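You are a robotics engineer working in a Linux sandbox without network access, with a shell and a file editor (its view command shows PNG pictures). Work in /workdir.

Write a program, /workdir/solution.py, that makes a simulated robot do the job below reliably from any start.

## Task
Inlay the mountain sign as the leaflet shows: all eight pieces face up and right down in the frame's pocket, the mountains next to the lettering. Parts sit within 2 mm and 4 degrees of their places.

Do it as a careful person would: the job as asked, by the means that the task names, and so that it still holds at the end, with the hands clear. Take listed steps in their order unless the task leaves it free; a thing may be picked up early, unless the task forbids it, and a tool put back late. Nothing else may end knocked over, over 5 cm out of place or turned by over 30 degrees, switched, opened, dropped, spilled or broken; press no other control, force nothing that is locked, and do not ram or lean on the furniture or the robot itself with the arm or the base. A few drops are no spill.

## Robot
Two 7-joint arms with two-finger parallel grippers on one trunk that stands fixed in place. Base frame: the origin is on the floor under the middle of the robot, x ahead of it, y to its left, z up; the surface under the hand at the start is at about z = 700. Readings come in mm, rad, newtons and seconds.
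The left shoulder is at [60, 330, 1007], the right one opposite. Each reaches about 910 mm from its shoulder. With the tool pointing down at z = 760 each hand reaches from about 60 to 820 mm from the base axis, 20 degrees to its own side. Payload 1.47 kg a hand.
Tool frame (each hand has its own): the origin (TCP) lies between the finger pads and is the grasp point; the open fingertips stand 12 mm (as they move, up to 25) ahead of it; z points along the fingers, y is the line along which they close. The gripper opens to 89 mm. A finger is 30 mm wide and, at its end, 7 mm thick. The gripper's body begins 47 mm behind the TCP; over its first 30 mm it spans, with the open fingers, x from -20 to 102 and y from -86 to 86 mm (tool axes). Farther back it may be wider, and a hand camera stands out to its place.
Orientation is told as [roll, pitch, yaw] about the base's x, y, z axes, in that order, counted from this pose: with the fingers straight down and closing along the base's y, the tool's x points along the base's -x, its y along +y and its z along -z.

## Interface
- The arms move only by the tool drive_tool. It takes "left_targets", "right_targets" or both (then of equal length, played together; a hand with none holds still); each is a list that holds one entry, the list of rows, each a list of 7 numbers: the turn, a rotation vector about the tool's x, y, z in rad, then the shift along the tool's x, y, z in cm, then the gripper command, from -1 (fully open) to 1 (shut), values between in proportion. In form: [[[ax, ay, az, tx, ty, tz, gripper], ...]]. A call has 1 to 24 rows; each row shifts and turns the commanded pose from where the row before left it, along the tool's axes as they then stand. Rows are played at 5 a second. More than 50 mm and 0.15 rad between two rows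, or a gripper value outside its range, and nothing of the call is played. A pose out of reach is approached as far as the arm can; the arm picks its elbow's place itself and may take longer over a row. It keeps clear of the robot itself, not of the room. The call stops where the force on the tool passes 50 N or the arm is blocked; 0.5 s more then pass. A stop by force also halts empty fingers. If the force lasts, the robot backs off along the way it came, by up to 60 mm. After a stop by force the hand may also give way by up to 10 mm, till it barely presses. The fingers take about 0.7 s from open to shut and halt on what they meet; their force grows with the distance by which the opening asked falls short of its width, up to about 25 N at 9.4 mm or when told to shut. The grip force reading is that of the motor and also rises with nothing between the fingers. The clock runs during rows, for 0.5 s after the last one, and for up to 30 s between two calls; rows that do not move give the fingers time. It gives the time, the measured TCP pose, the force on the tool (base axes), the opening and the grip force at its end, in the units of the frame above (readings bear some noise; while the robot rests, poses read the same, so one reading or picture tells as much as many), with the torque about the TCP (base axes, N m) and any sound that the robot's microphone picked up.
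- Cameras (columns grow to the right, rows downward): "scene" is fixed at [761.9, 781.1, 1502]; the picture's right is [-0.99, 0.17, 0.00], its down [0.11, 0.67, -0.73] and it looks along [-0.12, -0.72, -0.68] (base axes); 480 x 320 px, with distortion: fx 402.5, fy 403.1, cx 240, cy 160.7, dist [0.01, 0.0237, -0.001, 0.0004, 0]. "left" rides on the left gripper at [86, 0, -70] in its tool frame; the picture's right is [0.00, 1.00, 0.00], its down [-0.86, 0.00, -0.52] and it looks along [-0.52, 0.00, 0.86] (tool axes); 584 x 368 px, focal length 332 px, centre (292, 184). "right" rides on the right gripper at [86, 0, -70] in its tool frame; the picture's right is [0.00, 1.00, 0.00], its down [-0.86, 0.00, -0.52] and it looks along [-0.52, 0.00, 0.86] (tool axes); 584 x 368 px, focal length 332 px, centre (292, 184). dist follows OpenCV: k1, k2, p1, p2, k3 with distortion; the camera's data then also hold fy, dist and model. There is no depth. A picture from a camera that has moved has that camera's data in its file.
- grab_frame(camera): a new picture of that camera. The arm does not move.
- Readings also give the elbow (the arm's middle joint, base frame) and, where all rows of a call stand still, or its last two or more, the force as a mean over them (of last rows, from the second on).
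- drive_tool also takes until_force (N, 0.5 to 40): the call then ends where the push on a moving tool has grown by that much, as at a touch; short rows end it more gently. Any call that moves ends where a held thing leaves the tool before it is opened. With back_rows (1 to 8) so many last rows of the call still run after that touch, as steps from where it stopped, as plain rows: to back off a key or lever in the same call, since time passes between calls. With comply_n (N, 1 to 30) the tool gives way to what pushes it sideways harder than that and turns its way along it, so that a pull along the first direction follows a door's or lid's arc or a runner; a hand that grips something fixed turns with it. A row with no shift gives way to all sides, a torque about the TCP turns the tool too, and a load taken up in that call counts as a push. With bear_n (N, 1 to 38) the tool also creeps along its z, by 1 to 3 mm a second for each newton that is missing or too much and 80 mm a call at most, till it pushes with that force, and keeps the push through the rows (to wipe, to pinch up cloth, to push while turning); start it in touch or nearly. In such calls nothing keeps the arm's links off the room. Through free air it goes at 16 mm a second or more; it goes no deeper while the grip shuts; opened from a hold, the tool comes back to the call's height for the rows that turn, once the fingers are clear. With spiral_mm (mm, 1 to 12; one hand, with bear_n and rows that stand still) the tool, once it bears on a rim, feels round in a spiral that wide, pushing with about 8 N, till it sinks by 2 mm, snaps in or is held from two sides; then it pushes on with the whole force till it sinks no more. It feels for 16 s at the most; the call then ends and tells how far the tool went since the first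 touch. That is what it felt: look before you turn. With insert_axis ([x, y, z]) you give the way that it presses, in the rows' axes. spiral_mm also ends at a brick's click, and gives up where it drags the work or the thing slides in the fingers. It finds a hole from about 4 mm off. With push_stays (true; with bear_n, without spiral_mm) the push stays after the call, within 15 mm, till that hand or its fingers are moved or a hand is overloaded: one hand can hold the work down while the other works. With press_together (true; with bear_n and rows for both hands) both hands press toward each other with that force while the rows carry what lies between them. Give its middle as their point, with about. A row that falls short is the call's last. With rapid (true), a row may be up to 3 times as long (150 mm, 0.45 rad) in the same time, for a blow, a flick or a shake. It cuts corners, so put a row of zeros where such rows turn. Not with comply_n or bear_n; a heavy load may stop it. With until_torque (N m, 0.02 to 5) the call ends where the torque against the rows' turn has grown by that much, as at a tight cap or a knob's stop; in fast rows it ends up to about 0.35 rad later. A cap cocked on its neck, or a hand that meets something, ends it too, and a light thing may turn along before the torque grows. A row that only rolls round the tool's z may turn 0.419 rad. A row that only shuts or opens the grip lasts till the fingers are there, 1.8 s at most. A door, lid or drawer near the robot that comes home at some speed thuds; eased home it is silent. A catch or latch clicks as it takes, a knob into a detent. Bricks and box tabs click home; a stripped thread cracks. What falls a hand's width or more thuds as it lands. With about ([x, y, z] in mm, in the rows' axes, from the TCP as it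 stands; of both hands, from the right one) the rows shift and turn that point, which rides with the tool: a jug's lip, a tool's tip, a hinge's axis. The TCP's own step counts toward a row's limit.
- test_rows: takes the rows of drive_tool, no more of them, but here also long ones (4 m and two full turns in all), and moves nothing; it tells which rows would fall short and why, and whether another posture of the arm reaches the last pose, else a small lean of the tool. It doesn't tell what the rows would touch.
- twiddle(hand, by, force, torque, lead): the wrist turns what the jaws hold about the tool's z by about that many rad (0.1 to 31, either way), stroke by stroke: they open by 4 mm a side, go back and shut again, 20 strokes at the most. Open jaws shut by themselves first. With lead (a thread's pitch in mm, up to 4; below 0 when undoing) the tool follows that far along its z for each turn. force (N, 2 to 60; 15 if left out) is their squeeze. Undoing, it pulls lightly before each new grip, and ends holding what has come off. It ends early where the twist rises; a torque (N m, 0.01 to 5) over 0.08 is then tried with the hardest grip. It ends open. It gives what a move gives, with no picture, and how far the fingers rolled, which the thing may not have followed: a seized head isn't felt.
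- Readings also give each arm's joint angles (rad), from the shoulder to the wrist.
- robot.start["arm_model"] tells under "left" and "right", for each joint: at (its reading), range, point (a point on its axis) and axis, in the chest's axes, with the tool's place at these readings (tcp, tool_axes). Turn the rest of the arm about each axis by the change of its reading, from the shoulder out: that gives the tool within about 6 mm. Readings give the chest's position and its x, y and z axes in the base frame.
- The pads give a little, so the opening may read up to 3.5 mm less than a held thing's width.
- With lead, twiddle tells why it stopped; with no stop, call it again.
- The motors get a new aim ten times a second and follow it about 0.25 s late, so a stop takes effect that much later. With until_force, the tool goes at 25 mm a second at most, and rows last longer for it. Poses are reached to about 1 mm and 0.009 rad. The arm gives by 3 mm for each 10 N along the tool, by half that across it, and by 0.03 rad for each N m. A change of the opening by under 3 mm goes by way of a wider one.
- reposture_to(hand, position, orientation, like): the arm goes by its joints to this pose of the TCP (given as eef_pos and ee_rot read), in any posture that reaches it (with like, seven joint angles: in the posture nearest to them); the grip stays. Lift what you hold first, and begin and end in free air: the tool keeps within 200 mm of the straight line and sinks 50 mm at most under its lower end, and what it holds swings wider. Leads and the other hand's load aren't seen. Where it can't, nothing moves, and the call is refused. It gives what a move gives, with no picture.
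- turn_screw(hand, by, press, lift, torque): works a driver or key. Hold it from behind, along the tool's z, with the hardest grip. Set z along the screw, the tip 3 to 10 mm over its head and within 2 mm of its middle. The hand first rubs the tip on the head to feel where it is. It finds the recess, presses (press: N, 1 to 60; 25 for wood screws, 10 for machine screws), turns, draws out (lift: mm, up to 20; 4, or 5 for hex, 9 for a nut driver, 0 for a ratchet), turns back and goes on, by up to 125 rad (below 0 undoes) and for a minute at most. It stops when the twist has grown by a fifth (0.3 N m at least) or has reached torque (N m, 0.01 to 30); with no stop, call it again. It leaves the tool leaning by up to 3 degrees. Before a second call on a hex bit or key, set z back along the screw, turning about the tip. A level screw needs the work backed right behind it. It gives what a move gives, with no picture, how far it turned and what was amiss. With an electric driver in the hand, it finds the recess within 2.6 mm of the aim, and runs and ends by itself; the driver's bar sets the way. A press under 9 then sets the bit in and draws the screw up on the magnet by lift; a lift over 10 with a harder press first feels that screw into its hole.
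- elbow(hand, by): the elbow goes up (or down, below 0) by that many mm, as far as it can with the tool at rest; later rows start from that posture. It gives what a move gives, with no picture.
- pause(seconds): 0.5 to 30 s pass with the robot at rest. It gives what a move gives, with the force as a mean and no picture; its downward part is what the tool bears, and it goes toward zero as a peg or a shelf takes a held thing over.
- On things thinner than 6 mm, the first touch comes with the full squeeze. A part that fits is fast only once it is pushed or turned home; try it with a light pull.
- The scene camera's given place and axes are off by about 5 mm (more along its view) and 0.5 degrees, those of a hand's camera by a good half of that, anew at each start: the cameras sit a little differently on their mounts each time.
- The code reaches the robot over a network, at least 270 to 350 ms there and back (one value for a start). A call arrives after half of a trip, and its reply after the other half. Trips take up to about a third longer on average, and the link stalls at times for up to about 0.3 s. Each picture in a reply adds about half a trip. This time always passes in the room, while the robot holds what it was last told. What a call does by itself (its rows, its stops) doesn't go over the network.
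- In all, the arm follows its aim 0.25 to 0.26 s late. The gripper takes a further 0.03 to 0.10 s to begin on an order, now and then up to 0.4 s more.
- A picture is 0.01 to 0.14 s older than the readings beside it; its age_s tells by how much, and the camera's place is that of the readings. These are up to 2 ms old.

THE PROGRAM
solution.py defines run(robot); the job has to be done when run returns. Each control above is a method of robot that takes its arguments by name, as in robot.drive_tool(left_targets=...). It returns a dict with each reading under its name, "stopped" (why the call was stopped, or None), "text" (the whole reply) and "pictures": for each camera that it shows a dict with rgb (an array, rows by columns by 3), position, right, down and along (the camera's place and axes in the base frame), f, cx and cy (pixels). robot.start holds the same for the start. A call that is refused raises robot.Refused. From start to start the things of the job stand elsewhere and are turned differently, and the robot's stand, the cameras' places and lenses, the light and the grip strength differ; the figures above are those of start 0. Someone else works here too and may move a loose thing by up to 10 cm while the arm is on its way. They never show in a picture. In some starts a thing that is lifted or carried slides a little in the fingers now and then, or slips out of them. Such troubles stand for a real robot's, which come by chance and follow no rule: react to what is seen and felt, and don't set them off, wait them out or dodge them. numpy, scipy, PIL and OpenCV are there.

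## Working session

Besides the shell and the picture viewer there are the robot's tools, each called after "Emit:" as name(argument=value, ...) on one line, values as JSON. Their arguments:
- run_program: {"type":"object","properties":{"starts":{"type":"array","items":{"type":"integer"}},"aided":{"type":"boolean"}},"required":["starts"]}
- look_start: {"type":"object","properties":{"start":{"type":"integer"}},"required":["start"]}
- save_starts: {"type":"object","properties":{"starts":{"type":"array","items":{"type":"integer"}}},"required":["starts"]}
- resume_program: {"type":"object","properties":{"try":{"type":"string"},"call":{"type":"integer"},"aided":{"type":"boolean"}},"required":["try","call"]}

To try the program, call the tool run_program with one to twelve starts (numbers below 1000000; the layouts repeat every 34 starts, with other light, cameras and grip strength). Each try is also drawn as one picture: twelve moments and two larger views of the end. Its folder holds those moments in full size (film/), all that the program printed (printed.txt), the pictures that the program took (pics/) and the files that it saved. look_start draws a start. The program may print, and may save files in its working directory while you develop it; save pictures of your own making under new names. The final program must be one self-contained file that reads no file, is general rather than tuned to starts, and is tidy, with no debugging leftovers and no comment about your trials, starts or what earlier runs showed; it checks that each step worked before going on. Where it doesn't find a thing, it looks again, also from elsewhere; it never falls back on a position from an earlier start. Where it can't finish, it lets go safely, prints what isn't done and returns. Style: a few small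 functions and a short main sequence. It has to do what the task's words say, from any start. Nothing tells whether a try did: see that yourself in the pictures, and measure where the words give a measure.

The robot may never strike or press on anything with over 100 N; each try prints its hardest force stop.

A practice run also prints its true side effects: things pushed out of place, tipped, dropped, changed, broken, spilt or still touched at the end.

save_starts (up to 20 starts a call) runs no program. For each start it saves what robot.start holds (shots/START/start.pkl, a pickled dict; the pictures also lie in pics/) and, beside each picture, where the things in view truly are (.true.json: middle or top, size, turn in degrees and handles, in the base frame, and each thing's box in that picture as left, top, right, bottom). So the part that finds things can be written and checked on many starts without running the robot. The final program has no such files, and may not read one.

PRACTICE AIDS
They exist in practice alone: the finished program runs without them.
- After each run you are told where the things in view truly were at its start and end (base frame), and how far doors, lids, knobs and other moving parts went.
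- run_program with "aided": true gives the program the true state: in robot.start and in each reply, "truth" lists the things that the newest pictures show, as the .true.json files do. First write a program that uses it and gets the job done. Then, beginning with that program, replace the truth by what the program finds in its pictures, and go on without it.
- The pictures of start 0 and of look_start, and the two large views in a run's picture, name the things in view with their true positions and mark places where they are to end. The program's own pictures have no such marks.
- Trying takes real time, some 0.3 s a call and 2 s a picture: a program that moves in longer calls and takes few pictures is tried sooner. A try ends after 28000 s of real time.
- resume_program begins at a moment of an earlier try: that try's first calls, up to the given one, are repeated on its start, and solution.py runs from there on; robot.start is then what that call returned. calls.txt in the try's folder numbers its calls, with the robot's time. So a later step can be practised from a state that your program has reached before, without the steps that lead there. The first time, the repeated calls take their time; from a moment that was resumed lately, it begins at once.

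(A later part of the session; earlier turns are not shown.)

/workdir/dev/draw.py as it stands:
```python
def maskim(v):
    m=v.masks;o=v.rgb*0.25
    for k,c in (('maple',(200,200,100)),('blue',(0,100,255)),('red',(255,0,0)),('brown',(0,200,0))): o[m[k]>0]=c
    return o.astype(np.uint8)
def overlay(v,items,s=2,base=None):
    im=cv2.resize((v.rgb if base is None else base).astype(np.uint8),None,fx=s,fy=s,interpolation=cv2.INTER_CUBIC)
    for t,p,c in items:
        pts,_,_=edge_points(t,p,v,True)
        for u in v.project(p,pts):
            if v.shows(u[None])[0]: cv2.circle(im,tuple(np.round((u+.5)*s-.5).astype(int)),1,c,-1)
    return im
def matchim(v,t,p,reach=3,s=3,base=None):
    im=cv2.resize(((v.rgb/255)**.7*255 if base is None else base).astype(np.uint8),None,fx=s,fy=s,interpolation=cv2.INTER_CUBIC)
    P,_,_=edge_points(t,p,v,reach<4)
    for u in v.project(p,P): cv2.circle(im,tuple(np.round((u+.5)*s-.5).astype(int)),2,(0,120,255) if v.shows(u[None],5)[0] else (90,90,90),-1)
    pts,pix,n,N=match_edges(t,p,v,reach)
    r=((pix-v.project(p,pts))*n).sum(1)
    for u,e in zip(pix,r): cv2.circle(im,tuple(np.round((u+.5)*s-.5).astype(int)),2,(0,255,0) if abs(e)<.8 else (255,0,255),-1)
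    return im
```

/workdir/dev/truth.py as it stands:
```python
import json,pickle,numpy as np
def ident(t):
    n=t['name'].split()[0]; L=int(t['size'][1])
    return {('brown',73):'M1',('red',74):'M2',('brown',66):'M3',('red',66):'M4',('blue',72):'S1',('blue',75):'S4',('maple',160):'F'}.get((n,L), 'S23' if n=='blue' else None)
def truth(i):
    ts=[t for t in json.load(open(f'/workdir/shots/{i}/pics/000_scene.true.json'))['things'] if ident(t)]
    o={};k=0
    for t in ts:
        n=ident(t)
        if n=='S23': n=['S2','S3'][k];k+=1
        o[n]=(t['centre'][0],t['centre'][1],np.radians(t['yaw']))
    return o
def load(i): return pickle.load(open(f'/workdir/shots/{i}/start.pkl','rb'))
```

```bash
cd /workdir; cat src/d_plan.py src/f_work.py
```

```text
# ---------------------------------------------------------------- planning

PINCH, DEEP = 6.0, 12.0             # how far below a piece's face the fingertips grip
WIDTH = STRIP - 2 * KERF
LIFT = 33.0                         # pieces are carried low, just clear of the others
TALL = TABLE + 42                   # higher than any part of the sign


def over_table(pose, boxes):
    """The hand's clearance over the table, which the fingers may come much nearer."""
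    up = pose[2, :3] * [1, 0, 1] - [0, abs(pose[2, 1]), 0]
    heights = np.minimum(boxes[:, 0] * up, boxes[:, 1] * up).sum(1) + pose[2, 3] - TABLE
    return min(10 * (heights[:2].min() - 1), heights[2:].min() - 5)


class Bench:
    """What is known of the work place, and which arm is at work."""

    def __init__(self, robot):
        self.arms = [Arm(robot, "left"), Arm(robot, "right")]
        self.frame = Frame()
        self.pieces = [Piece(strip, sky) for sky in (False, True) for strip in range(4)]
        self.others = np.zeros((0, 3))      # points on everything else that stands up
        self.ground = []                    # places where things were seen to lie on the table
        self.failed = []                    # poses of the hand at which a grasp went wrong
        self.active = self.plan = None
        self.surveyed = False
        self.refresh()

    @property
    def inlaid(self):
        return [piece for piece in self.pieces if piece.inlaid]

    @property
    def due(self):
        """The next piece in the leaflet's order, or None."""
        return next((piece for piece in self.pieces if not piece.inlaid), None)

    @property
    def level(self):
        """The table's height."""
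        return TABLE if self.frame.pose is None else self.frame.pose[2, 3]

    @property
    def tall(self):
        """Points on things that may get between a camera and the work."""
        return self.others[self.others[:, 2] > TALL]

    def refresh(self, without=None):
        """Gather the points that the hand has to keep clear of, each with a margin."""
        for piece in self.inlaid:
            piece.pose = self.frame.pose @ piece.slot
        things = [t for t in [self.frame, *self.pieces] if t.pose is not None and t is not without]
        known = np.concatenate([np.zeros((0, 3))] + [apply(t.pose, t.skin) for t in things])
        self.points = np.r_[known, self.others]
        self.margins = np.r_[np.zeros(len(known)), np.clip((self.others[:, 2] - TABLE) / 30, 0, 3)]
        self.tree = cKDTree(self.points)
        self.relief = Relief(things, self.level)

    def clearance(self, arm, pose, gap, load=None, above=0.0):
        """Free distance round the hand, its forearm and its load (points in tool axes)."""
        boxes = hand_boxes(gap)
        _, _, wrist, forearm = arm.posture(pose)
        links = wrist - np.outer([0, 70, 140, 210], forearm)
        free = min(30.0, over_table(pose, boxes),
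                   self.tree.query(links, distance_upper_bound=99)[0].min() - 68)
        if load is not None:
            distance, index = self.tree.query(apply(pose, load))
            ease = np.where(self.points[index, 2] < TALL, 3, 1)
            free = min(free, (ease * (distance - 3)).min(), apply(pose, load)[:, 2].min() - TABLE)
        local = apply(inverse(pose), self.points)
        local[:, 1] = np.abs(local[:, 1])
        near = ((local > boxes[:, 0].min(0) - 30) & (local < boxes[:, 1].max(0) + 30)).all(axis=1)
        near &= self.points[:, 2] > above
        if near.any():
            free = min(free, (box_distance(boxes, local[near]) - self.margins[near]).min())
        return free

    def catches(self, pose, width):
        """Whether the fingers would meet anything else as they shut to this width."""
        x, y, z = apply(inverse(pose), self.points).T
        swept = (np.abs(x) < 16) & (np.abs(np.abs(y) - width / 2 - 3) < 6)
        return (swept & (z > -20) & (z < fingertip(width) - 2)).any()

    def crowding(self, arm, pose, gap):
        """A cost for having the hand near something tall."""
        return max(0, 20 - self.clearance(arm, pose, gap, above=TALL)) / 10


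def raised(arm, pose, height):
    """The pose lifted to a height, and drawn toward the shoulder as far as the arm needs."""
    pose = shift(z=max(0, height - pose[2, 3])) @ pose
    inward = unit((arm.shoulder - pose[:3, 3]) * [1, 1, 0])
    for _ in range(40):
        if arm.posture(pose)[0] < FULL_STRETCH:
            break
        pose = shift(*inward * 8) @ pose
    return pose


def detours(arm, start, end):
    """Lists of stops between two poses: straight, then ever higher and farther drawn back."""
    yield [start, end]
    low = max(start[2, 3], end[2, 3])
    for height in np.unique(np.minimum(low + np.r_[0, 10, 25:400:35], HIGH)):
        for back in ((0, 0), (70, 0), (0, 70), (140, 0), (0, 140), (140, 140)):
            stops = [pose @ shift(z=-by) for pose, by in zip((start, end), back)]
            if max(pose[2, 3] for pose in stops) <= height + 70:
                yield [start, *(raised(arm, pose, height) for pose in stops), end]


def route(bench, arm, start, roll, end, gap, load=None):
    """The lowest clear way between two poses as a list of poses, and whether even that is tight."""
    wanted = min([18] + [bench.clearance(arm, p, gap, load) for p in (start, end)]) - 2
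    best, aligned = (-np.inf, None), arm.posture(start)[3] @ start[:3, 2]
    for stops in detours(arm, start, end):
        path, angle, free = [], roll, wanted
        for a, b in zip(stops, stops[1:]):
            if np.abs(a - b).max() > 1e-3:
                leg, angle = arm.line(a, angle, b, step=40.0 if load is None else 30.0)
                path += leg
        for pose in path:
            if arm.posture(pose)[3] @ pose[:3, 2] > max(0.96, aligned):
                free = -np.inf              # the wrist would turn over
            if free > best[0]:
                free = min(free, bench.clearance(arm, pose, gap, load))
        if free == wanted:
            return path or [end], False
        best = max(best, (free, path), key=lambda way: way[0])
    return best[1], best[0] < min(wanted, 2) - 1


def sidesteps(arm, pose):
    """Three poses a little apart, for seeing in depth."""
    right, down = (pose @ arm.mount)[:3, :2].T
    outward = pose[:3, 3] - arm.shoulder
    return [shift(*65 * step) @ pose
            for step in (np.zeros(3), down * np.sign(down[2]), right * -np.sign(right @ outward))]


def stations(bench, view, count=7):
    """High poses of a hand from which the space round the frame is best seen, taken together."""
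    arm, view, middle = view.arm, copy.copy(view), bench.frame.pose[:3, 3]
    space = np.mgrid[-360:361:60, -360:361:60, 0:281:140].reshape(3, -1).T
    space = space[np.hypot(*space[:, :2].T) < 385] + middle
    poses, merits = [], []
    for x, y, azimuth, lean in itertools.product(
            range(-400, 1, 100), range(-300, 301, 100), around(12), (-0.3, 0.1, 0.45, 0.75)):
        steps = sidesteps(arm, shift(middle[0] + x, middle[1] + y, HIGH) @ tool(azimuth, lean))
        if not all(arm.reaches(pose, EASY_STRETCH - 30) for pose in steps):
            continue
        sight = space - (steps[0] @ arm.mount)[:3, 3]
        distance = np.linalg.norm(sight, axis=1)
        merit = np.minimum(1, 450 / distance) * (distance > 220)
        merit *= np.where(space[:, 2] > middle[2], 1, -1.5 * sight[:, 2] / distance)
        for view.hand in steps:
            merit *= view.shows(view.project(np.eye(4), space), 12)
        poses.append(steps[0])
        merits.append(merit)
    chosen = []
    for _ in range(count):
        covered = np.max([np.zeros(len(space))] + [merits[k] for k in chosen], axis=0)
        chosen.append(np.maximum(merits, covered).sum(1).argmax())
    return sorted((poses[k] for k in chosen), key=lambda p: arm.posture(p)[1] * -np.sign(arm.roll))


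def viewpoints(bench, arm, target, distance, roll=None, lean=0.0, lowest=TABLE + 60):
    """Hand poses with the camera aimed at a point, those near this roll and lean first."""
    roll, found = arm.roll if roll is None else roll, []
    for azimuth, extra in itertools.product(around(24), (0, -0.2, 0.2, -0.4, 0.4)):
        pose = tool(azimuth, lean + extra)
        pose = shift(*target - apply(pose @ arm.mount, np.array([0, 0, distance]))) @ pose
        if arm.reaches(pose, EASY_STRETCH - 15) and pose[2, 3] > lowest:
            found.append((abs(arm.posture(pose)[1] - roll) + 5 * abs(extra), pose))
    return (pose for _, pose in sorted(found, key=lambda f: f[0])
            if bench.clearance(arm, pose, OPEN) > 25)


def touching(bench, arm, point):
    """The handiest clear pose of the hand with the shut fingertips on a point."""
    found = []
    for azimuth, lean in itertools.product(around(48), np.arange(-6, 7) * 0.15):
        pose = tool(heading(bench.frame.pose) + azimuth, lean)
        tip = np.array([12 * np.sign(lean), 0, fingertip(SHUT)])
        pose = shift(*point - apply(pose, tip) + [0, 0, 3 * np.sin(abs(lean))]) @ pose
        if arm.works_at(pose):
            effort = abs(arm.posture(pose)[1] - arm.roll) + 4 * abs(lean) + 9 * (abs(lean) > 0.4)
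            found.append((effort, pose))
    for _, pose in sorted(found, key=lambda f: f[0]):
        if all(bench.clearance(arm, shift(z=z) @ pose, SHUT, above=point[2] + 3) > 2
               for z in (0, 20)):
            return pose
    raise Trouble("no room for the fingertips")


def pad_points(width, azimuth, lean, depth):
    """Tool pose that puts the pads' lowest corner so deep under z = 0, and the pad under z = 0."""
    pad = np.mgrid[-15:15.1:1.0, 0:1, -30:0.1:0.5].reshape(3, -1).T + [0, 0, fingertip(width)]
    pose = tool(azimuth, lean)
    pad = apply(pose, pad)
    rise = -depth - pad[:, 2].min()
    return shift(z=rise) @ pose, pad[pad[:, 2] + rise < 0]


def pinch(piece, azimuth, lean):
    """Tool pose in a piece's axes for a grip on the top of its two parallel sides.

    The fingers then fit over the neighbours: they stay short of the piece's underside by more
    than the pocket is shallower than it, and beside a sky piece they stay behind the peaks.
    """
    pose, pad = pad_points(WIDTH, azimuth, lean, PINCH)
    ys = np.sort(piece.outline[:, 1])
    if piece.sky:
        along = ys[1] + 4 - pad_points(WIDTH, azimuth, lean, DEEP)[1][:, 1].min()
    else:
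        along = min(0, ys[2] - 14) - pad[:, 1].mean()
    across = (piece.outline[:, 0].min() + piece.outline[:, 0].max()) / 2
    return shift(across, along, piece.height) @ pose


def jaws(piece):
    """Lines along which a piece can be squeezed: direction, middle, its depth, width and strain."""
    half = piece.height / 2
    yield np.array([0, 0, 1.0]), np.array([0, 0, half]), DEEP + 7, piece.height, 0.0
    square = [np.arctan2(*(b - a)[::-1]) % np.pi for a, b, _ in sides(piece.outline)]
    for azimuth in np.unique(np.round(np.r_[square, np.arange(24) * np.pi / 24], 5)):
        along, across = apply(turn(z=-azimuth), at_height(piece.outline, 0)).T[:2]
        width = np.ptp(across)
        one, other = along[across < across.min() + 0.01], along[across > across.max() - 0.01]
        low, high = max(one.min(), other.min()), min(one.max(), other.max())
        if low - high < 0.25 * width and width < OPEN - 9:
            strain = 0.4 * (4 - len(one) - len(other)) + 4 * max(0, low - high) / width
            spots = [((low + high) / 2, 0)]
            if high - low > 16:             # parallel sides: also at the ends, and by the top
                spots = itertools.product((np.clip(0, low + 8, high - 8), low + 2, high - 2),
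                                          (0, DEEP - PINCH))
            for spot, higher in spots:
                middle = apply(turn(z=azimuth), np.array([spot, across.min() + width / 2, half]))
                yield (turn(z=azimuth)[:3, 1], middle, half + higher, width,
                       strain + abs(spot) / 25 + higher / 4)


def holds(piece, up):
    """Deep grips from above on a piece: the tool's pose in its axes, width and strain."""
    for line, middle, depth, width, strain in jaws(piece):
        steep = line @ up
        if abs(steep) < 0.7:
            top, axes = unit(up - steep * line), np.eye(4)
            axes[:3] = np.c_[np.cross(line, top), line, top, middle + depth * top]
            for flip, lean in itertools.product((0, np.pi), np.radians(np.arange(-60, 46, 5))):
                pose, pad = pad_points(width, flip, lean, DEEP + 4 * abs(lean))
                yield (axes @ shift(*-pad[:, :2].mean(0)) @ pose, width,
                       strain + 2 * abs(lean) + 2 * abs(steep))


def attitudes(piece, pose):
    """How a piece that lies so may be let go on z = 0, in groups that are no worse than that.

    The first group is flat, or leaning so as to fall face up; then on a side; then face down.
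    """
    leaning = tipped(piece, 0.7) if slant(pose) > 0.3 else []
    groups = [[np.eye(4), *leaning], tipped(piece, np.pi / 2), tipped(piece, np.pi)[:1]]
    return [[shift(z=-apply(t, piece.corners)[:, 2].min()) @ t for t in group]
            for group in groups[:1 + round(slant(pose) / (np.pi / 2))]]


class Plan:
    """One pick and place: the tool's pose in the piece's axes, and where the piece is to go."""

    def __init__(self, arm, grasp, width, cost, limit, goal=None):
        self.arm, self.grasp, self.width, self.cost, self.limit = arm, grasp, width, cost, limit
        self.goal = goal                    # a pose on the table, or None for its slot
        self.gap = self.origin = None       # the fingers' opening, and where the piece was taken


def hover(pose):
    """Where the hand waits before a grasp: back along the fingers, with the piece in view."""
    return pose @ shift(z=-60)


def lifted(pose):
    """Where the hand carries a piece that it takes up or lays down at this pose."""
    return pose @ shift(z=LIFT / pose[2, 2])


def overhead(arm, pose):
    """Where the hand comes down from to reach this pose over the frame."""
    return raised(arm, pose, pose[2, 3] + LIFT)


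def room_to_grasp(bench, plan, place):
    """The best opening of the fingers for a piece at a place, and the clearance with it."""
    pose, best = place @ plan.grasp, (-np.inf, None)
    if not (plan.arm.reaches(pose, plan.limit) and plan.arm.reaches(hover(pose), plan.limit)):
        return best
    tried = any(alike(pose, other, 8, 0.12) for other in bench.failed)
    if tried or bench.catches(pose, plan.width):
        return best
    for spare in (9.0, 6.0, 3.5):
        gap = min(OPEN, plan.width + 2 * spare)
        free = (gap - plan.width) / 2 - 1
        for back in (0, 30, 60):
            if free > max(best[0], 0):
                free = min(free, bench.clearance(plan.arm, pose @ shift(z=-back), gap))
        best = max(best, (free, gap))
        if not -7 < free < 5:
            break
    return best


def slot_plans(bench, piece):
    """Pinches with which an arm can put a piece into its slot, the most comfortable first."""
< truncated lines 313-401 >
..., piece.pose @ plan.grasp
            free, plan.gap = room_to_grasp(bench, plan, piece.pose)
            if free > 0:
                plan.cost += (max(0, 6 - free) / 2 + 0.3 * (arm is not bench.active)
                              + bench.crowding(arm, take, plan.gap) / 2
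                              + max(0, arm.posture(take)[0] - 615) / 30)
                plans.append(plan)
        for plan in sorted(plans, key=lambda p: p.cost)[:15]:
            plan.goal = resting_place(bench, piece, plan, plan.goal)
            if plan.goal is not None:
                yield plan


def way_out(bench, piece):
    """A short slide that frees a piece: up what it leans on, or to where it has the most room."""
    if 0.08 < slant(piece.pose) < 0.8:
        return -16 * unit(piece.pose[:2, 2])
    body = apply(piece.pose, piece.shell)
    walls = cKDTree(bench.points[bench.points[:, 2] > body[:, 2].min() + 3, :2])
    middle, best = body.mean(0)[:2], (-np.inf, np.zeros(2))
    for angle in around(16):
        before = -np.inf
        for step in np.outer(np.arange(0, 41, 5), [np.cos(angle), np.sin(angle)]):
            distance = walls.query(body[:, :2] + step, distance_upper_bound=30)[0].clip(0, 30)
            room = distance.mean() + distance.min() - astray(bench, middle + step)
            if room < before - 0.5 or astray(bench, middle + step) > max(10, astray(bench, middle)):
                break
            best, before = max(best, (room, step), key=lambda b: b[0]), max(before, room)
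    return best[1]


# ---------------------------------------------------------------- handling the pieces

# Offsets from each piece's slot along the frame's x and y: where it comes down beside its
# neighbours, and where it enters the pocket after easing them aside.
WAYS_IN = {False: [((1.5, 1.5), (1.2, 1.2)), ((8.0, 1.5), (-0.5, 1.5)),
                   ((8.0, 1.5), (-0.7, 1.5)), ((8.0, 1.5), (-1.0, 1.5))],
           True: [((-5.0, 4.0), (0.9, -0.7)), ((4.0, 7.0), (0.3, -1.1)),
                  ((3.5, 7.0), (0.0, -1.1)), ((5.0, 3.5), (-0.6, -0.6))]}
SNUG = (-0.5, -0.6)                                     # where a mountain is let go
HELD = np.array([1, 1, 0.2, 0.01, 0.003, 0.003])        # spreads of a piece that sits fast
SLID = np.array([10, 1, 6, 0.01, 0.3, 0.01])            # and of one that slides, in tool axes


def track(thing, pose, view, spread):
    """The pose of a thing that is where it is expected, or nearly so."""
    fits = [fit(thing, pose, [view], spread, (4, 3, 2), within=1.3)]
    if fits[0][1] < 0.8:
        fits.append(fit(thing, pose, [view], spread, (24, 12, 6, 4, 3, 2), within=1.3))
    found, support = max(fits, key=lambda f: f[1] + 0.08 * (f is fits[0]))
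    log("  track", thing.name, [f[1] for f in fits], inverse(pose) @ found)
    if support < (0.45 if apart(fits[0][0], fits[-1][0])[0] < 0.5 else 0.6):
        raise Trouble(f"the {thing.name} is not where it was")
    return found


def watch(arm):
    """See how the piece sits in the fingers. Returns the view."""
    view, piece = arm.look(), arm.load
    expected = view.hand @ inverse(piece.grasp)
    pose, support = fit(piece, expected, [view], HELD, (4, 3, 2))
    log("  watch", piece.name, support, inverse(expected) @ pose)
    if support < 0.75:
        slid, other = fit(piece, expected, [view], SLID, (24, 12, 6, 4, 3, 2), axes=piece.grasp)
        moved = np.abs(view.project(slid, piece.corners) - view.project(pose, piece.corners)).max()
        log("  slid?", other, moved, inverse(expected) @ slid)
        if other > support + 0.15 and (moved > 4 or support < 0.5):
            pose, support = slid, other
    if support < 0.35:
        raise Trouble(f"the {piece.name} sits badly in the fingers")
    piece.pose, piece.grasp = pose, inverse(pose) @ view.hand
    return view


def feasible(bench, piece, plan):
    """Whether there is a clear way through a plan, and the robot says that it gets through."""
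    arm, take = plan.arm, piece.pose @ plan.grasp
    leave = (bench.frame.pose @ piece.slot if plan.goal is None else plan.goal) @ plan.grasp
    arrive = overhead(arm, leave) if plan.goal is None else lifted(leave)
    come, tight = route(bench, arm, arm.pose, arm.roll, hover(take), plan.gap)
    if not tight:
        carry, tight = route(bench, arm, lifted(take), arm.posture(take)[1], arrive, plan.width,
                             apply(inverse(plan.grasp), piece.shell))
    return not tight and arm.can_follow([come, [take], [lifted(take), *carry], [leave]])


def choose_plan(bench, piece):
    bench.refresh(without=piece)
    for plan in itertools.chain(direct_plans(bench, piece)[:6], fetch_plans(bench, piece)):
        bench.refresh()
        ready(bench, plan.arm)
        bench.refresh(without=piece)
        log("PLAN", piece.name, plan.arm.side, plan.cost, plan.width, plan.gap, plan.grasp, plan.goal)
        if feasible(bench, piece, plan):
            return plan
    return None


def pick(bench, piece, plan):
    def aim():
        if slant(piece.pose) < 0.01:
            view = arm.look().behind([], bench.tall).among(bench.relief)
            piece.pose = track(piece, piece.pose, view, FLAT)
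        return piece.pose @ plan.grasp

    arm = plan.arm
    arm.gap = plan.gap
    bench.failed.append(piece.pose @ plan.grasp)        # until the piece is held
    travel(bench, arm, hover(piece.pose @ plan.grasp))
    pose = aim()
    if arm.feel(pose, TOUCH) and arm.feel(pose, TOUCH):
        log("met", inverse(pose) @ arm.pose, arm.read("wrist_force"))
        arm.move(hover(pose))
        raise Trouble(f"the fingers met something beside the {piece.name}")
    pose = aim()                        # shutting on a piece that has moved would fling it away
    arm.settle(pose)
    held = arm.close_on(plan.width)
    plan.origin, piece.grasp = piece.pose, inverse(piece.pose) @ arm.pose
    log("gripped", arm.read("finger_gap"), plan.width, inverse(plan.grasp) @ piece.grasp, arm.read("wrist_force"))
    if not held or arm.pose[2, 3] > pose[2, 3] + 1.5:
        arm.grip(plan.gap)
        arm.move(hover(pose))
        raise Trouble(f"the fingers missed the {piece.name}")
    bench.failed.pop()
    arm.load, piece.pressed = piece, False
    clear = shift(z=10 if piece.pose[2, 3] > bench.level + 5 else 2) @ pose
    arm.follow(glide(arm.pose, clear, step=12) + glide(clear, lifted(clear), step=12))
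    watch(arm)


def lay(bench, plan, place):
    """Set the held piece down on the table and let go of it."""
    arm, piece = plan.arm, plan.arm.load
    pose = place @ piece.grasp
    travel(bench, arm, lifted(pose))
    if not arm.feel(shift(z=6) @ pose, TOUCH):
        arm.feel(shift(z=-4) @ pose, TOUCH, step=1.0)
    log("laid", inverse(place) @ arm.pose @ inverse(piece.grasp))
    if arm.pose[2, 3] > pose[2, 3] + 12:
        arm.move(hover(pose))
        bench.others = np.r_[bench.others, apply(place, piece.face[::5] * [1, 1, 0.6])]
        raise Trouble(f"something lies where the {piece.name} was to be laid")
    piece.pose = place
    arm.grip(plan.gap)
    arm.move(hover(arm.pose))


def put_aside(bench, plan):
    """Lay the held piece down wherever there is room."""
    piece = plan.arm.load
    bench.refresh(without=piece)
    places = (resting_place(bench, piece, plan, attitude)
              for group in attitudes(piece, plan.origin) for attitude in group)
    lay(bench, plan, next((place for place in places if place is not None), plan.origin))


def insert(bench, arm):
    """Start the held piece into its slot and let go of it there."""
    def hand(offset, height):
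        """The hand's pose with the piece's underside so high over the frame's face."""
        return bench.frame.pose @ shift(*offset, RIM - FLOOR + height) @ piece.slot @ piece.grasp

    def look():
        """Check the grip, and the frame's place unless something hides its edges."""
        view = watch(arm).behind([piece, *bench.inlaid], bench.tall)
        if len(edge_points(bench.frame, bench.frame.pose, view, True)[0]) >= 12:
            bench.frame.pose = track(bench.frame, bench.frame.pose, view, SETTLED)
        bench.refresh(without=piece)

    def where():
        return inverse(hand((0, 0), 0) @ inverse(piece.grasp)) @ arm.pose @ inverse(piece.grasp), arm.lowest - face, arm.read("wrist_force"), bool(arm.reading["stopped"])

    piece = arm.load
    # The fingertips come down as far as the left neighbour's face, if there is one.
    face = bench.level + FLOOR + piece.height - (0 if piece.strip else PINCH - 2)
    beside, first = np.array(WAYS_IN[piece.sky][piece.strip])
    x, y = 1.2 * unit(first - beside)
    travel(bench, arm, overhead(arm, hand(beside, FLOOR - RIM)))
    for aim in first + [(0, 0), (x, y), (x - y, y + x), (x + y, y - x)]:
        look()
        arm.move(hand(beside, 20))
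        arm.settle(hand(beside, 20))
        if arm.feel(shift(z=-17) @ arm.pose, TOUCH, step=3.0):
            beside = 1.7 * beside
        else:
            look()
            arm.feel(hand(aim, 2), 2 * TOUCH, step=1.5)
            arm.settle(hand(aim, 2))
            log("aimed", *where())
            arm.feel(shift(z=face - 1.5 - arm.lowest) @ arm.pose, 1.5 * TOUCH, step=1.0)
        log("entered", *where())
        if arm.lowest < face + 0.7 or arm.pose[2, 3] < hand(aim, -2)[2, 3]:
            step = (0, 0) if piece.sky else hand(SNUG, 0)[:2, 3] - arm.pose[:2, 3]
            ease = 1 if arm.read("wrist_force")[2] > 3 else 0
            arm.feel(shift(*step, ease) @ arm.pose, TOUCH, step=1.0)
            log("rested", *where())
            piece.pose = bench.frame.pose @ piece.slot
            arm.grip(WIDTH + 7)
            return arm.move(shift(z=14) @ arm.pose)
        arm.move(shift(z=hand(aim, 22)[2, 3] - arm.pose[2, 3]) @ arm.pose)
    raise Trouble(f"the {piece.name} does not go into its slot")


def drag(arm, step):
    """Slide what lies under the fingertips along, bearing lightly on it."""
    arm.drive(glide(arm.pose, shift(*step) @ arm.pose, step=2.0), rest=3, bear_n=TOUCH)


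def press(bench, arm, piece):
    """Push a piece home with the shut fingertips, and feel that it is right down."""
    spot, slot = np.array([0, 4 * piece.sky, piece.height]), bench.frame.pose @ piece.slot
    bench.refresh(without=piece)
    start, home = apply(piece.pose, spot), apply(slot, spot)
    height = touch(bench, arm, start, 16) + start[2] - home[2]
    off = np.linalg.norm((home - start)[:2])
    slide = height > -1.5 and off > (1 if height > 1.5 else 2.5)
    if slide:
        drag(arm, (home - start)[:2] * (1 + 1 / off))
        log("slid", height, arm.lowest - home[2], arm.read("wrist_force"))
    piece.pressed, piece.inlaid = True, abs(height) < 1.5 and not slide
    arm.move(overhead(arm, arm.pose))
    if not piece.inlaid:
        raise Trouble(f"the {piece.name} is not seen to be right home")


def nudge(bench, piece):
    """Drag a piece that the fingers cannot get round to where there is more room."""
    arm = nearest_arm(bench, piece.pose[:3, 3])
    ready(bench, arm)
    bench.refresh(without=piece)
    body, step = apply(piece.pose, piece.shell), way_out(bench, piece)
    middle = body.mean(0) + np.r_[6 * unit(step), 0]
    middle[2] = body[np.hypot(*(body - middle)[:, :2].T) < 12, 2].max()
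    log("nudge", piece.name, step)
    if abs(touch(bench, arm, middle, 16)) < 8:
        drag(arm, step)
        piece.pose = shift(*step) @ piece.pose
    arm.move(overhead(arm, arm.pose))
    seek(bench, piece)


def advance(bench, piece):
    """Inlay a piece, or first bring it to a place from where that can be done."""
    distance, angle = apart(piece.pose, bench.frame.pose @ piece.slot)
    if distance < (2.5 if piece.pressed else 9) and angle < 0.3:
        return press(bench, bench.active, piece)
    bench.plan = plan = choose_plan(bench, piece)
    if plan is None:
        return nudge(bench, piece)
    pick(bench, piece, plan)
    if plan.goal is None:
        insert(bench, plan.arm)
        press(bench, plan.arm, piece)
    else:
        lay(bench, plan, plan.goal)
        if slant(plan.goal) > 0.05:
            seek(bench, piece)


def inspect(bench):
    """Look at the sign, and take back the tick from each piece that does not show in its slot."""
    views = overview(bench, 300)
    for piece in bench.inlaid:
        bench.refresh(without=piece)
        for view in views:
            pose, support = fit(piece, piece.pose, [view.among(bench.relief)], FLAT, (4, 3, 2),
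                                within=1.3)
            colour = sample(view.masks[piece.colour], view.project(pose, piece.face)).mean()
            log("inspect", piece.name, support, colour, inverse(piece.pose) @ pose)
            piece.inlaid = support > 0.4 and colour > 0.6 and apart(pose, piece.pose)[0] < 4
        piece.pressed = False


def free_hand(bench):
    """Draw the working hand back, and lay down what it holds."""
    for arm in bench.arms:
        if arm.pose[2, 3] < bench.level + 90:
            arm.feel(raised(arm, arm.pose @ shift(z=-20), arm.pose[2, 3] + 30), 3 * TOUCH)
        if arm.load:
            put_aside(bench, bench.plan)


def recover(bench):
    free_hand(bench)
    if bench.due:
        seek(bench, bench.due)


def persist(robot, step, remedy, tries):
    """Call step until it returns without trouble, with the remedy in between.

    A picture that shows too little to compute with counts as trouble too.
    """
    for attempt in range(tries):
        try:
            if attempt:
                remedy()
            return step()
        except (Trouble, robot.Refused, ValueError, cv2.error) as trouble:
            print(f"Looking again: {trouble}.")
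    raise Trouble("too many tries")


def inlay(bench):
    """Inlay the piece that is due, if there is one."""
    piece = bench.due
    for _ in range(6):
        if piece is None or piece is not bench.due:
            return
        if piece.pose is None:
            raise Trouble(f"the {piece.name} has to be found first")
        advance(bench, piece)
    raise Trouble(f"the {piece.name} cannot be brought to a handy place")


def inlay_all(robot, bench):
    for _ in 2 * bench.pieces:
        persist(robot, lambda: inlay(bench), lambda: recover(bench), 10)


def withdraw(bench):
    free_hand(bench)
    bench.refresh()
    if bench.active:
        park(bench, bench.active)


def run(robot):
    bench = Bench(robot)
    try:
        persist(robot, lambda: survey(bench), lambda: free_hand(bench), 3)
        inlay_all(robot, bench)
        persist(robot, lambda: inspect(bench), lambda: free_hand(bench), 3)
        inlay_all(robot, bench)
    except Trouble as trouble:
        print(f"Giving up: {trouble}.")
    try:
        persist(robot, lambda: withdraw(bench), lambda: None, 3)
    except Trouble:
        print("Not done: the hand could not be drawn back.")
    for piece in bench.pieces:
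        if not piece.inlaid:
            print(f"Not done: the {piece.name} is not inlaid.")
```

```bash
cd /workdir; sed -n 305,431p src/d_plan.py
```

```text
        best = max(best, (free, gap))
        if not -7 < free < 5:
            break
    return best


def slot_plans(bench, piece):
    """Pinches with which an arm can put a piece into its slot, the most comfortable first."""
    plans = []
    for arm, azimuth, lean in itertools.product(bench.arms, (np.pi / 2, -np.pi / 2),
                                                np.radians(np.arange(-20, 21, 4))):
        grasp = pinch(piece, azimuth, lean)
        pose = bench.frame.pose @ piece.slot @ grasp
        if not arm.works_at(pose):
            continue
        crowding = bench.crowding(arm, pose, WIDTH + 10)
        if crowding < 1.6:
            cost = (12 * lean ** 2 + 2 * abs(lean) + max(0, arm.posture(pose)[0] - 600) / 50
                    + crowding + 0.4 * (arm is not bench.active) + 0.3 * (not arm.calibrated))
            plans.append(Plan(arm, grasp, WIDTH, cost, WORK_STRETCH))
    return sorted(plans, key=lambda p: p.cost)


def direct_plans(bench, piece):
    """Ways to take a piece from where it lies straight into its slot."""
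    plans, possible = [], slot_plans(bench, piece) if slant(piece.pose) < 0.05 else []
    for plan in possible:
        if plan.cost > possible[0].cost + 1.5:
            break
        free, plan.gap = room_to_grasp(bench, plan, piece.pose)
        if free >= 2:
            rolls = [plan.arm.posture(place @ plan.grasp)[1]
                     for place in (piece.pose, bench.frame.pose @ piece.slot)]
            extra = (max(0, 5 - free) / 5 + 0.1 * abs(rolls[0] - rolls[1])
                     + bench.crowding(plan.arm, piece.pose @ plan.grasp, plan.gap))
            plans.append((plan.cost + extra, plan))
    return [plan for _, plan in sorted(plans, key=lambda p: p[0])]


def astray(bench, spot):
    """How far a spot lies outside the part of the table on which the things were found."""
    hull = cv2.convexHull(np.array(bench.ground, np.float32))
    return max(0, -cv2.pointPolygonTest(hull, tuple(map(float, spot)), True))


def free_spots(bench):
    """Points of that part of the table, the roomiest first."""
    (x0, y0), (x1, y1) = np.min(bench.ground, axis=0), np.max(bench.ground, axis=0)
    spots = np.array([spot for spot in np.mgrid[x0:x1:12, y0:y1:12].reshape(2, -1).T
                      if astray(bench, spot) < 5])
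    room = cKDTree(bench.points[:, :2]).query(spots)[0]
    chosen = []
    for spot in spots[np.argsort(-room)][:(room > 30).sum()]:
        if all(np.linalg.norm(spot - other) > 30 for other in chosen):
            chosen.append(spot)
    return chosen[:12]


def table_plans(bench, piece, pose, group):
    """Holds on a piece that lies so, with an attitude to let go in as the goal, cheapest first."""
    plans = []
    for (grasp, width, strain), attitude in itertools.product(holds(piece, pose[2, :3]), group):
        take, leave, boxes = pose @ grasp, shift(z=TABLE) @ attitude @ grasp, hand_boxes(width + 7)
        if leave[2, 2] < -0.48 and over_table(take, boxes) > 0 and over_table(leave, boxes) >= 4:
            cost = strain + 3 * (0 < slant(attitude) < 1) + 3 * max(0, leave[2, 2] + 0.7)
            plans += [Plan(arm, grasp, width, cost, FULL_STRETCH, attitude) for arm in bench.arms]
    return sorted(plans, key=lambda p: p.cost)


def resting_place(bench, piece, plan, attitude):
    """Where a piece held by this plan can be let go in this attitude, and be taken up again."""
    if slant(attitude) < 1:
        rest, onward = np.eye(4), slot_plans(bench, piece)[:8]
    else:
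        better = attitudes(piece, attitude)[-2]
        rest, onward = attitude, table_plans(bench, piece, shift(z=TABLE) @ attitude, better)[:16]
    ground, best = cKDTree(bench.points[:, :2]), (np.inf, None)
    for spot, extra in itertools.product(free_spots(bench), sorted(np.pi - around(12), key=abs)):
        base = shift(*spot, bench.level) @ turn(z=heading(bench.frame.pose) + extra)
        margin = ground.query(apply(base @ rest, piece.shell)[:, :2])[0].min()
        way = apart(piece.pose @ plan.grasp, base @ attitude @ plan.grasp)
        cost = max(0, 25 - margin) / 15
        cost += np.dot(way, (0.004, 0.5)) if slant(attitude) else 0.3 * abs(extra)
        if margin < 8 or cost >= best[0] or room_to_grasp(bench, plan, base @ attitude)[0] < 4:
            continue
        then = next((p for p in onward if room_to_grasp(bench, p, base @ rest)[0] >= 4), None)
        cost += then.cost - onward[0].cost if then else 5
        best = min(best, (cost, base @ attitude), key=lambda b: b[0])
    return best[1]


def fetch_plans(bench, piece):
    """Ways to bring a piece from an awkward place to a better one on the table."""
    for group in attitudes(piece, piece.pose):
        plans = []
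        for plan in table_plans(bench, piece, piece.pose, group):
            arm, take = plan.arm, piece.pose @ plan.grasp
            free, plan.gap = room_to_grasp(bench, plan, piece.pose)
            if free > 0:
                plan.cost += (max(0, 6 - free) / 2 + 0.3 * (arm is not bench.active)
                              + bench.crowding(arm, take, plan.gap) / 2
                              + max(0, arm.posture(take)[0] - 615) / 30)
                plans.append(plan)
        for plan in sorted(plans, key=lambda p: p.cost)[:15]:
            plan.goal = resting_place(bench, piece, plan, plan.goal)
            if plan.goal is not None:
                yield plan


def way_out(bench, piece):
    """A short slide that frees a piece: up what it leans on, or to where it has the most room."""
    if 0.08 < slant(piece.pose) < 0.8:
        return -16 * unit(piece.pose[:2, 2])
    body = apply(piece.pose, piece.shell)
    walls = cKDTree(bench.points[bench.points[:, 2] > body[:, 2].min() + 3, :2])
    middle, best = body.mean(0)[:2], (-np.inf, np.zeros(2))
    for angle in around(16):
        before = -np.inf
        for step in np.outer(np.arange(0, 41, 5), [np.cos(angle), np.sin(angle)]):
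            distance = walls.query(body[:, :2] + step, distance_upper_bound=30)[0].clip(0, 30)
            room = distance.mean() + distance.min() - astray(bench, middle + step)
            if room < before - 0.5 or astray(bench, middle + step) > max(10, astray(bench, middle)):
                break
            best, before = max(best, (room, step), key=lambda b: b[0]), max(before, room)
    return best[1]
```

```bash
cd /workdir; cat dev/off.py; cat dev/logpatch.py; ls runs/038_start91; cat build.sh
```

```text
import sys,time,pickle,json,glob; sys.path.insert(0,'/workdir/dev')
from truth import *
exec(''.join(open(f).read() for f in sorted(glob.glob('/workdir/src/[a-f]_*.py'))))
exec(open('/workdir/dev/draw.py').read())
np.set_printoptions(precision=2,suppress=True,linewidth=200)
def log(*a): print(*a)
class R:
    def __init__(s,i): s.start=load(i)
def dbg(run,start=None):
    d=pickle.load(open(f'/workdir/runs/{run}/dbg.pkl','rb'))
    i=int(run.split('start')[-1])
    b=Bench(R(i%34 if i%34<24 else 0))
    V=[]
    for v in d['views']:
        a=b.arms[v['side']=='right']; a.given_mount=v['given']; a.mount=v['mount']; a.white=v['white']
    for v in d['views']:
        a=b.arms[v['side']=='right']
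        a.reading=dict(a.reading); a.reading[a.side+'_finger_gap']=v.get('gap',0)
        a.reading[a.side+'_eef_pos']=v.get('pos',(camera_pose(v['pic'])@inverse(v['given']))[:3,3])
        V.append(View(a,dict(v['pic'],rgb=cv2.imdecode(v['jpg'],1)))); V[-1].n=v['n']
    for t,p in zip([b.frame,*b.pieces],d['poses']): t.pose=p
    b.others=d.get('others',np.zeros((0,3))); b.ground=d['ground']; b.refresh()
    return b,V,d
def montage(ims,cols=2):
    ims=list(ims)
    while len(ims)%cols: ims.append(np.zeros_like(ims[0]))
    return np.vstack([np.hstack(ims[k:k+cols]) for k in range(0,len(ims),cols)])
def save(name,im): cv2.imwrite('/workdir/dev/'+name,np.ascontiguousarray(im[...,::-1]))
def topmap(b,extra=()):
    s=1.4; im=np.full((1120,1120,3),255,np.uint8)
    def px(p): return (int((400-p[1])*s),int((1100-p[0])*s))
    for g in range(-400,1200,100):
        cv2.line(im,px((g,-500)),px((g,500)),(230,230,230)); cv2.line(im,px((0,g)),px((1200,g)),(230,230,230))
        cv2.putText(im,str(g),px((g,395)),0,.4,(0,0,0)); cv2.putText(im,str(g),px((310,g)),0,.4,(0,0,0))
    P=b.points[np.argsort(b.points[:,2])]
    for p in P:
        c=cv2.applyColorMap(np.uint8([[np.clip(np.sqrt(max(0,p[2]-700)/280)*255,0,255)]]),cv2.COLORMAP_JET)[0,0][::-1]
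        cv2.circle(im,px(p),1,tuple(map(int,c)),-1)
    for t in [b.frame,*b.pieces]:
        if t.pose is not None: cv2.polylines(im,[np.array([px(p) for p in apply(t.pose,at_height(t.outline,0))])],True,(0,0,0))
    for poly,c in extra: cv2.polylines(im,[np.array([px(p) for p in poly])],True,c)
    return im
def scatter(P,xr,yr,s=2.5,C=None,polys=()):
    im=np.full((int((yr[1]-yr[0])*s),int((xr[1]-xr[0])*s),3),255,np.uint8)
    px=lambda p:(int((p[0]-xr[0])*s),int((yr[1]-p[1])*s))
    for g in range(-2000,2000,20):
        c=(200,200,200) if g%100==0 else (238,238,238)
        cv2.line(im,px((g,yr[0])),px((g,yr[1])),c); cv2.line(im,px((xr[0],g)),px((xr[1],g)),c)
        if g%100==0: cv2.putText(im,str(g),px((g,yr[0]+2)),0,.4,(0,0,0)); cv2.putText(im,str(g),px((xr[0],g)),0,.4,(0,0,0))
    for k,p in enumerate(P): cv2.circle(im,px(p),1,(0,0,200) if C is None else tuple(map(int,C[k])),-1)
    for poly,c in polys: cv2.polylines(im,[np.array([px(p) for p in poly])],True,c)
    return im
import pickle as _pk, builtins as _bi
_LOG=[]
def _out(*a): _LOG.append(' '.join(map(str,a)))
def print(*a): _out(*a); _bi.print(*a)
np.set_printoptions(precision=2,suppress=True,linewidth=200)
def _fmt(x):
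    if isinstance(x,str): return x[:70]
    if isinstance(x,np.ndarray) and x.shape==(4,4):
        r=rotvec(x)
        if abs(x[2,2])>.5 and x[2,2]>0: return f"<{x[0,3]:.1f} {x[1,3]:.1f} {x[2,3]:.1f} yaw {np.degrees(heading(x)):.1f} tilt {np.degrees(x[2,0]):.1f},{np.degrees(x[2,1]):.1f}>"
        return f"<{x[0,3]:.1f} {x[1,3]:.1f} {x[2,3]:.1f} az {np.degrees(np.arctan2(-x[1,0],-x[0,0])):.1f} z {x[0,2]:.2f},{x[1,2]:.2f}>"
    if isinstance(x,(float,np.floating)): return f"{x:.2f}"
    if isinstance(x,(list,tuple)): return '['+' '.join(map(_fmt,x))+']'
    return str(x)
_S={'n':0,'clock':0,'views':[]}
def log(*a): _out(f"[{_S['n']} {_S['clock']:.0f}s]",*map(_fmt,a))
class _Proxy:
    def __init__(s,r): s._r=r; s.start=r.start; s.Refused=r.Refused
    def __getattr__(s,k):
        f=getattr(s._r,k)
        def g(**kw):
            _S['n']+=1; r=f(**kw); _S['clock']=r.get('clock',_S['clock'])
            if k=='test_rows' and 'short' in r['text']: _out('  test:',r['text'][:300])
            if r.get('stopped') and 'as much as was asked' not in r['stopped']: _out('  STOP',r['stopped'][:200])
            return r
        return g
_look=Arm.look
def _look2(self):
    pic=self.robot.grab_frame(camera=self.side)["pictures"][self.side]
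    _S['views'].append(dict(n=_S['n'],side=self.side,pic={k:v for k,v in pic.items() if k!='rgb'},jpg=cv2.imencode('.png',pic['rgb'])[1],given=self.given_mount,mount=self.mount,white=self.white,gap=self.read("finger_gap"),pos=self.read("eef_pos"),rot=self.read("ee_rot")))
    return View(self,pic)
Arm.look=_look2
_follow=Arm.follow
def _follow2(self,poses,**o):
    if o: log('TIGHT')
    try: _follow(self,poses,**o)
    finally:
        if len(poses)>6:
            s,r,_,_=self.posture(self.pose)
            log('  at',self.side,self.pose,f'stretch {s:.0f} roll {r:.2f}/{self.roll:.2f} q',np.round(self.read('joint angles'),1))
Arm.follow=_follow2
_track=track
def track(thing,pose,view,*a,**k):
    r=None
    try:
        r=_track(thing,pose,view,*a,**k); return r
    finally: _S.setdefault('tracks',[]).append((len(_S['views'])-1,thing.name,pose,r))
_watch=watch
def watch(arm):
    piece=arm.load; g=piece.grasp; ok=False
    try:
        v=_watch(arm); ok=True; return v
    finally: _S.setdefault('tracks',[]).append((len(_S['views'])-1,piece.name,arm.pose@inverse(g),piece.pose if ok else None))
_run=run
_Bench=Bench
class Bench(_Bench):
    def __init__(s,r): _Bench.__init__(s,r); _S['bench']=s
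def run(robot):
    try: _run(_Proxy(robot))
    finally:
        b=_S.get('bench'); open('log.txt','w').write('\n'.join(_LOG)+'\n')
        _pk.dump(dict(views=_S['views'],others=b.others,tracks=_S.get('tracks'),poses=[t.pose for t in [b.frame,*b.pieces]],ground=b.ground),open('dbg.pkl','wb'))
calls.txt
dbg.pkl
film
film.png
log.txt
pics
printed.txt
solution.py
#!/bin/sh
cd /workdir; cat src/[a-f]_*.py dev/logpatch.py > solution.py; python3 -m pyflakes solution.py 2>/dev/null; python3 -c "import ast;ast.parse(open('/workdir/solution.py').read())"
```

```bash
cd /workdir; cat src/e_job.py
```

```text
# ---------------------------------------------------------------- looking round

def way_to(bench, arm, pose):
    if arm.load is None:
        return route(bench, arm, arm.pose, arm.roll, pose, arm.gap)
    load = apply(inverse(arm.load.grasp), arm.load.shell)
    return route(bench, arm, arm.pose, arm.roll, pose, arm.read("finger_gap"), load)


def travel(bench, arm, pose):
    """Go to a pose, feeling the way if it is tight."""
    path, tight = way_to(bench, arm, pose)
    if path is None:
        raise Trouble(f"no way for the {arm.side} arm")
    arm.follow(path, **{"until_force": 1.5 * TOUCH} if tight else {})
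    arm.raise_elbow()


def try_travel(bench, arm, pose):
    """Go to a pose if there is a clear way and the robot says that it gets through."""
    path, tight = way_to(bench, arm, pose)
    if tight or not arm.can_follow([path]):
        return False
    arm.follow(path)
    arm.raise_elbow()
    return True


def rise(bench, arm):
    if arm.pose[2, 3] < HIGH - 10:
        travel(bench, arm, raised(arm, arm.pose, HIGH))


def parking(arm):
    """A pose just ahead of the shoulder, out of the other arm's way."""
    place = shift(arm.shoulder[0] + 250, arm.shoulder[1] * 1.05, HIGH + 10)
    poses = [place @ tool(azimuth) for azimuth in around(36)]
    return min(filter(arm.reaches, poses), key=lambda p: abs(arm.posture(p)[1] - arm.roll))


def untwist(bench, arm):
    """If an empty arm is turning over, take it up, and by its joints to its usual posture."""
    if not arm.twisted:
        return
    log("UNTWIST", arm.side, arm.read("joint angles"), arm.slump)
    top = raised(arm, arm.pose, HIGH)
    arm.drive(way_to(bench, arm, top)[0] or glide(arm.pose, top))
    if arm.pose[2, 3] < HIGH - 40:      # a joint is at its end; nearer the shoulder it comes free
        arm.feel(parking(arm), 2 * TOUCH, step=20.0)
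    if arm.pose[2, 3] < HIGH - 40:
        raise Trouble(f"the {arm.side} arm does not come up")
    arm.unwind(parking(arm))


def park(bench, arm):
    untwist(bench, arm)
    if apart(arm.pose, parking(arm))[0] > 30:
        if not bench.surveyed:
            rise(bench, arm)
        travel(bench, arm, parking(arm))


def use(bench, arm):
    if bench.active is not arm:
        park(bench, next(other for other in bench.arms if other is not arm))
        bench.active = arm
    arm.raise_elbow()
    untwist(bench, arm)
    if not bench.surveyed:
        rise(bench, arm)


def look_in_depth(bench, arm, pose):
    untwist(bench, arm)
    return [arm.look() for step in sidesteps(arm, pose) if try_travel(bench, arm, step)]


def look_at(bench, arm, target, distance, unlike=(), **wishes):
    """A view of a point from the first new viewpoint that the arm gets to, in a list."""
    untwist(bench, arm)
    poses = (pose for pose in viewpoints(bench, arm, target, distance, **wishes)
             if all(apart(pose @ arm.mount, view.camera)[0] > 70 for view in unlike))
    if any(try_travel(bench, arm, pose) for pose in itertools.islice(poses, 0, 30, 2)):
        return [arm.look()]
    return []


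def nearest_arm(bench, point):
    return min(bench.arms, key=lambda arm: np.linalg.norm(point - arm.shoulder))


def find_frame(bench, views):
    """Look for the frame in these views, then from high over the rest of the table."""
    sweep = iter([(550, 150), (550, -150), (550, 400), (700, 0), (400, 0), (550, -400)])
    spread, last = (FLAT, [bench.frame.pose]) if bench.surveyed else (LEVEL, [])
    while True:
        found = [sighting for view in views
                 for sighting in sightings(bench.frame, [view], bench.level, spread, last)]
        score, pose = max(found, key=lambda s: s[0], default=(0, None))
        log("frame", [round(s[0], 2) for s in found], pose)
        if score > 0.65 - 0.01 * len(bench.inlaid):
            bench.frame.pose = pose
            return bench.refresh()
        spot = next(sweep, None)
        if spot is None:
            raise Trouble("the frame is not in sight")
        target = np.array([*spot, TABLE])
        use(bench, nearest_arm(bench, target))
        bench.active.gap = OPEN
        views = look_at(bench, bench.active, target, 480, lowest=HIGH - 10)


def circle(bench, arm, target, distance):
    """Up to three near views of a point from different sides."""
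    views, side = [], np.sign(arm.roll)
    for roll, lean, share in ((0.9, -0.2, 1.0), (1.8, 0.15, 1.0), (2.5, -0.3, 1.1)):
        views += look_at(bench, arm, target, distance * share, views, roll=side * roll, lean=lean)
    return views


def touch(bench, arm, point, above):
    """Feel down onto a point with the shut fingertips. Returns how much higher they stop."""
    untwist(bench, arm)
    pose = touching(bench, arm, point)
    arm.gap = SHUT
    travel(bench, arm, shift(z=above) @ pose)
    arm.feel(shift(z=-9) @ pose, TOUCH, step=2.0)
    log("touched", arm.pose[2, 3] - pose[2, 3], arm.read("wrist_force"), arm.reading["stopped"])
    return arm.pose[2, 3] - pose[2, 3]


def calibrate(bench, arm, views=()):
    """Find how the camera sits on the hand, from near views of the frame and a touch on it."""
    frame, reaches = bench.frame, (16, 8, 4, 3, 2, 2)
    arm.gap = SHUT
    near = circle(bench, arm, apply(frame.pose, np.array([0, 0, RIM])), 240)
    if len(near) < 2:
        raise Trouble(f"the {arm.side} hand gets no good look at the frame")
    views = [view.behind(bench.inlaid) for view in [*views, *near]]
    spread = FLAT if bench.surveyed else LEVEL
    pose, support = fit(frame, frame.pose, views, spread, reaches, mount=True)
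    log("mount", support, pose)
    if support < 0.6:
        arm.mount = arm.given_mount
        raise Trouble("the frame does not look the same from all sides")
    frame.pose = pose
    bench.refresh()
    if not bench.surveyed:
        height = touch(bench, arm, apply(pose, np.array([0, -64, RIM])), 20)
        arm.move(overhead(arm, arm.pose))
        if abs(height) > 5:
            raise Trouble("the frame does not feel as high as it looks")
        frame.pose, _ = fit(frame, shift(z=height) @ pose, views, FLAT, reaches, mount=True)
    log("calibrated", arm.side, inverse(arm.given_mount) @ arm.mount, frame.pose)
    arm.calibrated = True
    return near


def ready(bench, arm):
    use(bench, arm)
    if not arm.calibrated:
        calibrate(bench, arm)


def find_pieces(bench, views, seen=()):
    """Give each other loose piece that lies flat in view the best sighting that is left for it."""
    seen = list(seen)
    found = [(score, piece, pose) for piece in bench.pieces if piece not in seen + bench.inlaid
             for score, pose in sightings(piece, views, bench.level, FLAT)]
    for score, piece, pose in sorted(found, key=lambda f: -f[0]):
        taken = any(apart(pose, other.pose)[0] < 25 for other in seen + bench.inlaid)
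        moved = piece.pose is not None and not alike(pose, piece.pose, 15, 0.3)
        if score > (0.84 if moved else 0.72) and piece not in seen and not taken:
            log("found", piece.name, score, pose)
            bench.ground += [pose[:2, 3]] * (piece.pose is None)
            piece.pose = pose
            seen.append(piece)
    own = [apply(t.pose, t.skin) for t in [bench.frame, *seen]]
    bench.others = bench.others[cKDTree(np.concatenate(own)).query(bench.others)[0] > 15]
    bench.refresh()


def note_obstacles(bench, scans, clouds):
    """Keep the stereo points that stand over the table in groups and show in other views too."""
    views, rows = [scan[0] for scan in scans], []
    for view, cloud in zip(views, clouds):
        points = apply(view.camera, cloud)
        points = points[(points[:, 2] > bench.level + 10) & (points[:, 2] < HIGH - 35)]
        rows.append(np.c_[points, witnessed(points, [v for v in views if v is not view])])
    rows = np.concatenate(rows)
    rows = rows[np.unique(np.round(rows[:, :3] / 4), axis=0, return_index=True)[1]]
    points, tree = rows[:, :3], cKDTree(rows[:, :3])
    sums = [(len(near), *rows[near, 3:].sum(0)) for near in tree.query_ball_point(points, 20)]
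    company, shown, confirmed = np.reshape(sums, (-1, 3)).T
    lonely = tree.query_ball_point(points, 100, return_length=True) < 60
    adrift = lonely & (points[:, 2] > TABLE + 120)
    own = cKDTree(apply(bench.frame.pose, bench.frame.skin)).query(points)[0] < 15
    bench.others = points[(company >= 12) & (confirmed >= 0.75 * shown) & ~adrift & ~own]
    bench.refresh()


def survey(bench):
    """Find the frame, the pieces and whatever else stands near them."""
    find_frame(bench, [arm.look() for arm in bench.arms])
    arm = nearest_arm(bench, bench.frame.pose[:3, 3])
    arm.gap = OPEN
    use(bench, arm)
    scans = [look_in_depth(bench, arm, pose) for pose in stations(bench, arm.look())]
    scans = [scan for scan in scans if len(scan) == 3]
    if len(scans) < 4:
        raise Trouble("too few viewpoints")
    views = [scan[0] for scan in scans]
    arm.white = table_white(np.concatenate([view.rgb for view in views]))
    clouds = [stereo(scan[0], scan[1:]) for scan in scans]
    find_frame(bench, views)
    note_obstacles(bench, scans, clouds)
    near = calibrate(bench, arm, views)
    note_obstacles(bench, scans, clouds)
    bench.ground.append(bench.frame.pose[:2, 3])
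    find_pieces(bench, views + near)
    bench.surveyed = True


def overview(bench, distance):
    """Find the frame again and note slots that have become empty. Returns the view, in a list."""
    bench.refresh()
    use(bench, bench.active)
    bench.active.gap = OPEN
    views = look_at(bench, bench.active, bench.frame.pose[:3, 3], distance)
    find_frame(bench, views)
    for view, piece in itertools.product(views, bench.inlaid):
        if sample(view.masks["maple"], view.project(piece.pose, piece.face)).mean() > 0.5:
            log("EMPTY", piece.name)
            piece.pose, piece.inlaid, piece.pressed = None, False, False
    bench.refresh()
    return views


def search(bench, piece, spot):
    """Look closely round a spot. Returns whether the piece lies there."""
    target = np.r_[spot[:2], bench.level + RIM]
    arms = [arm for arm in (bench.active, *bench.arms) if list(viewpoints(bench, arm, target, 280))]
    if not arms:
        return False
    ready(bench, arms[0])
    arms[0].gap = OPEN
    views = circle(bench, arms[0], target, 280)
    if not views:
        return False
    guesses = [pose for _, pose in sightings(piece, views, bench.level, FLAT)[:2]]
    guesses += [bench.frame.pose @ piece.slot] * (not piece.pressed)
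    bench.refresh(without=piece)
    merit, support, pose = locate(piece, [view.among(bench.relief) for view in views],
                                  spot[:2], bench.level, guesses)
    log("located", piece.name, merit, support, pose, None if pose is None else inverse(bench.frame.pose @ piece.slot) @ pose)
    found = bool(merit > 1.65 and support > 0.55)
    if found:
        piece.pose = pose
    find_pieces(bench, views, [piece] * found)
    return found


def seek(bench, piece):
    """Find the frame again, then a piece: where it was last, and else all round the frame."""
    overview(bench, 380)
    spots = [apply(bench.frame.pose, 210 * np.array([np.cos(angle), np.sin(angle), 0]))
             for angle in around(6) - np.pi / 2]
    spots.insert(0, bench.frame.pose[:3, 3])
    for spot in spots if piece.pose is None else [piece.pose[:3, 3], *spots]:
        last = piece.pose
        if search(bench, piece, spot):
            return
        if piece.pose is not last and search(bench, piece, piece.pose[:3, 3]):
            return                      # it was glimpsed elsewhere, and a close look bears that out
    raise Trouble(f"the {piece.name} is not in sight")
```

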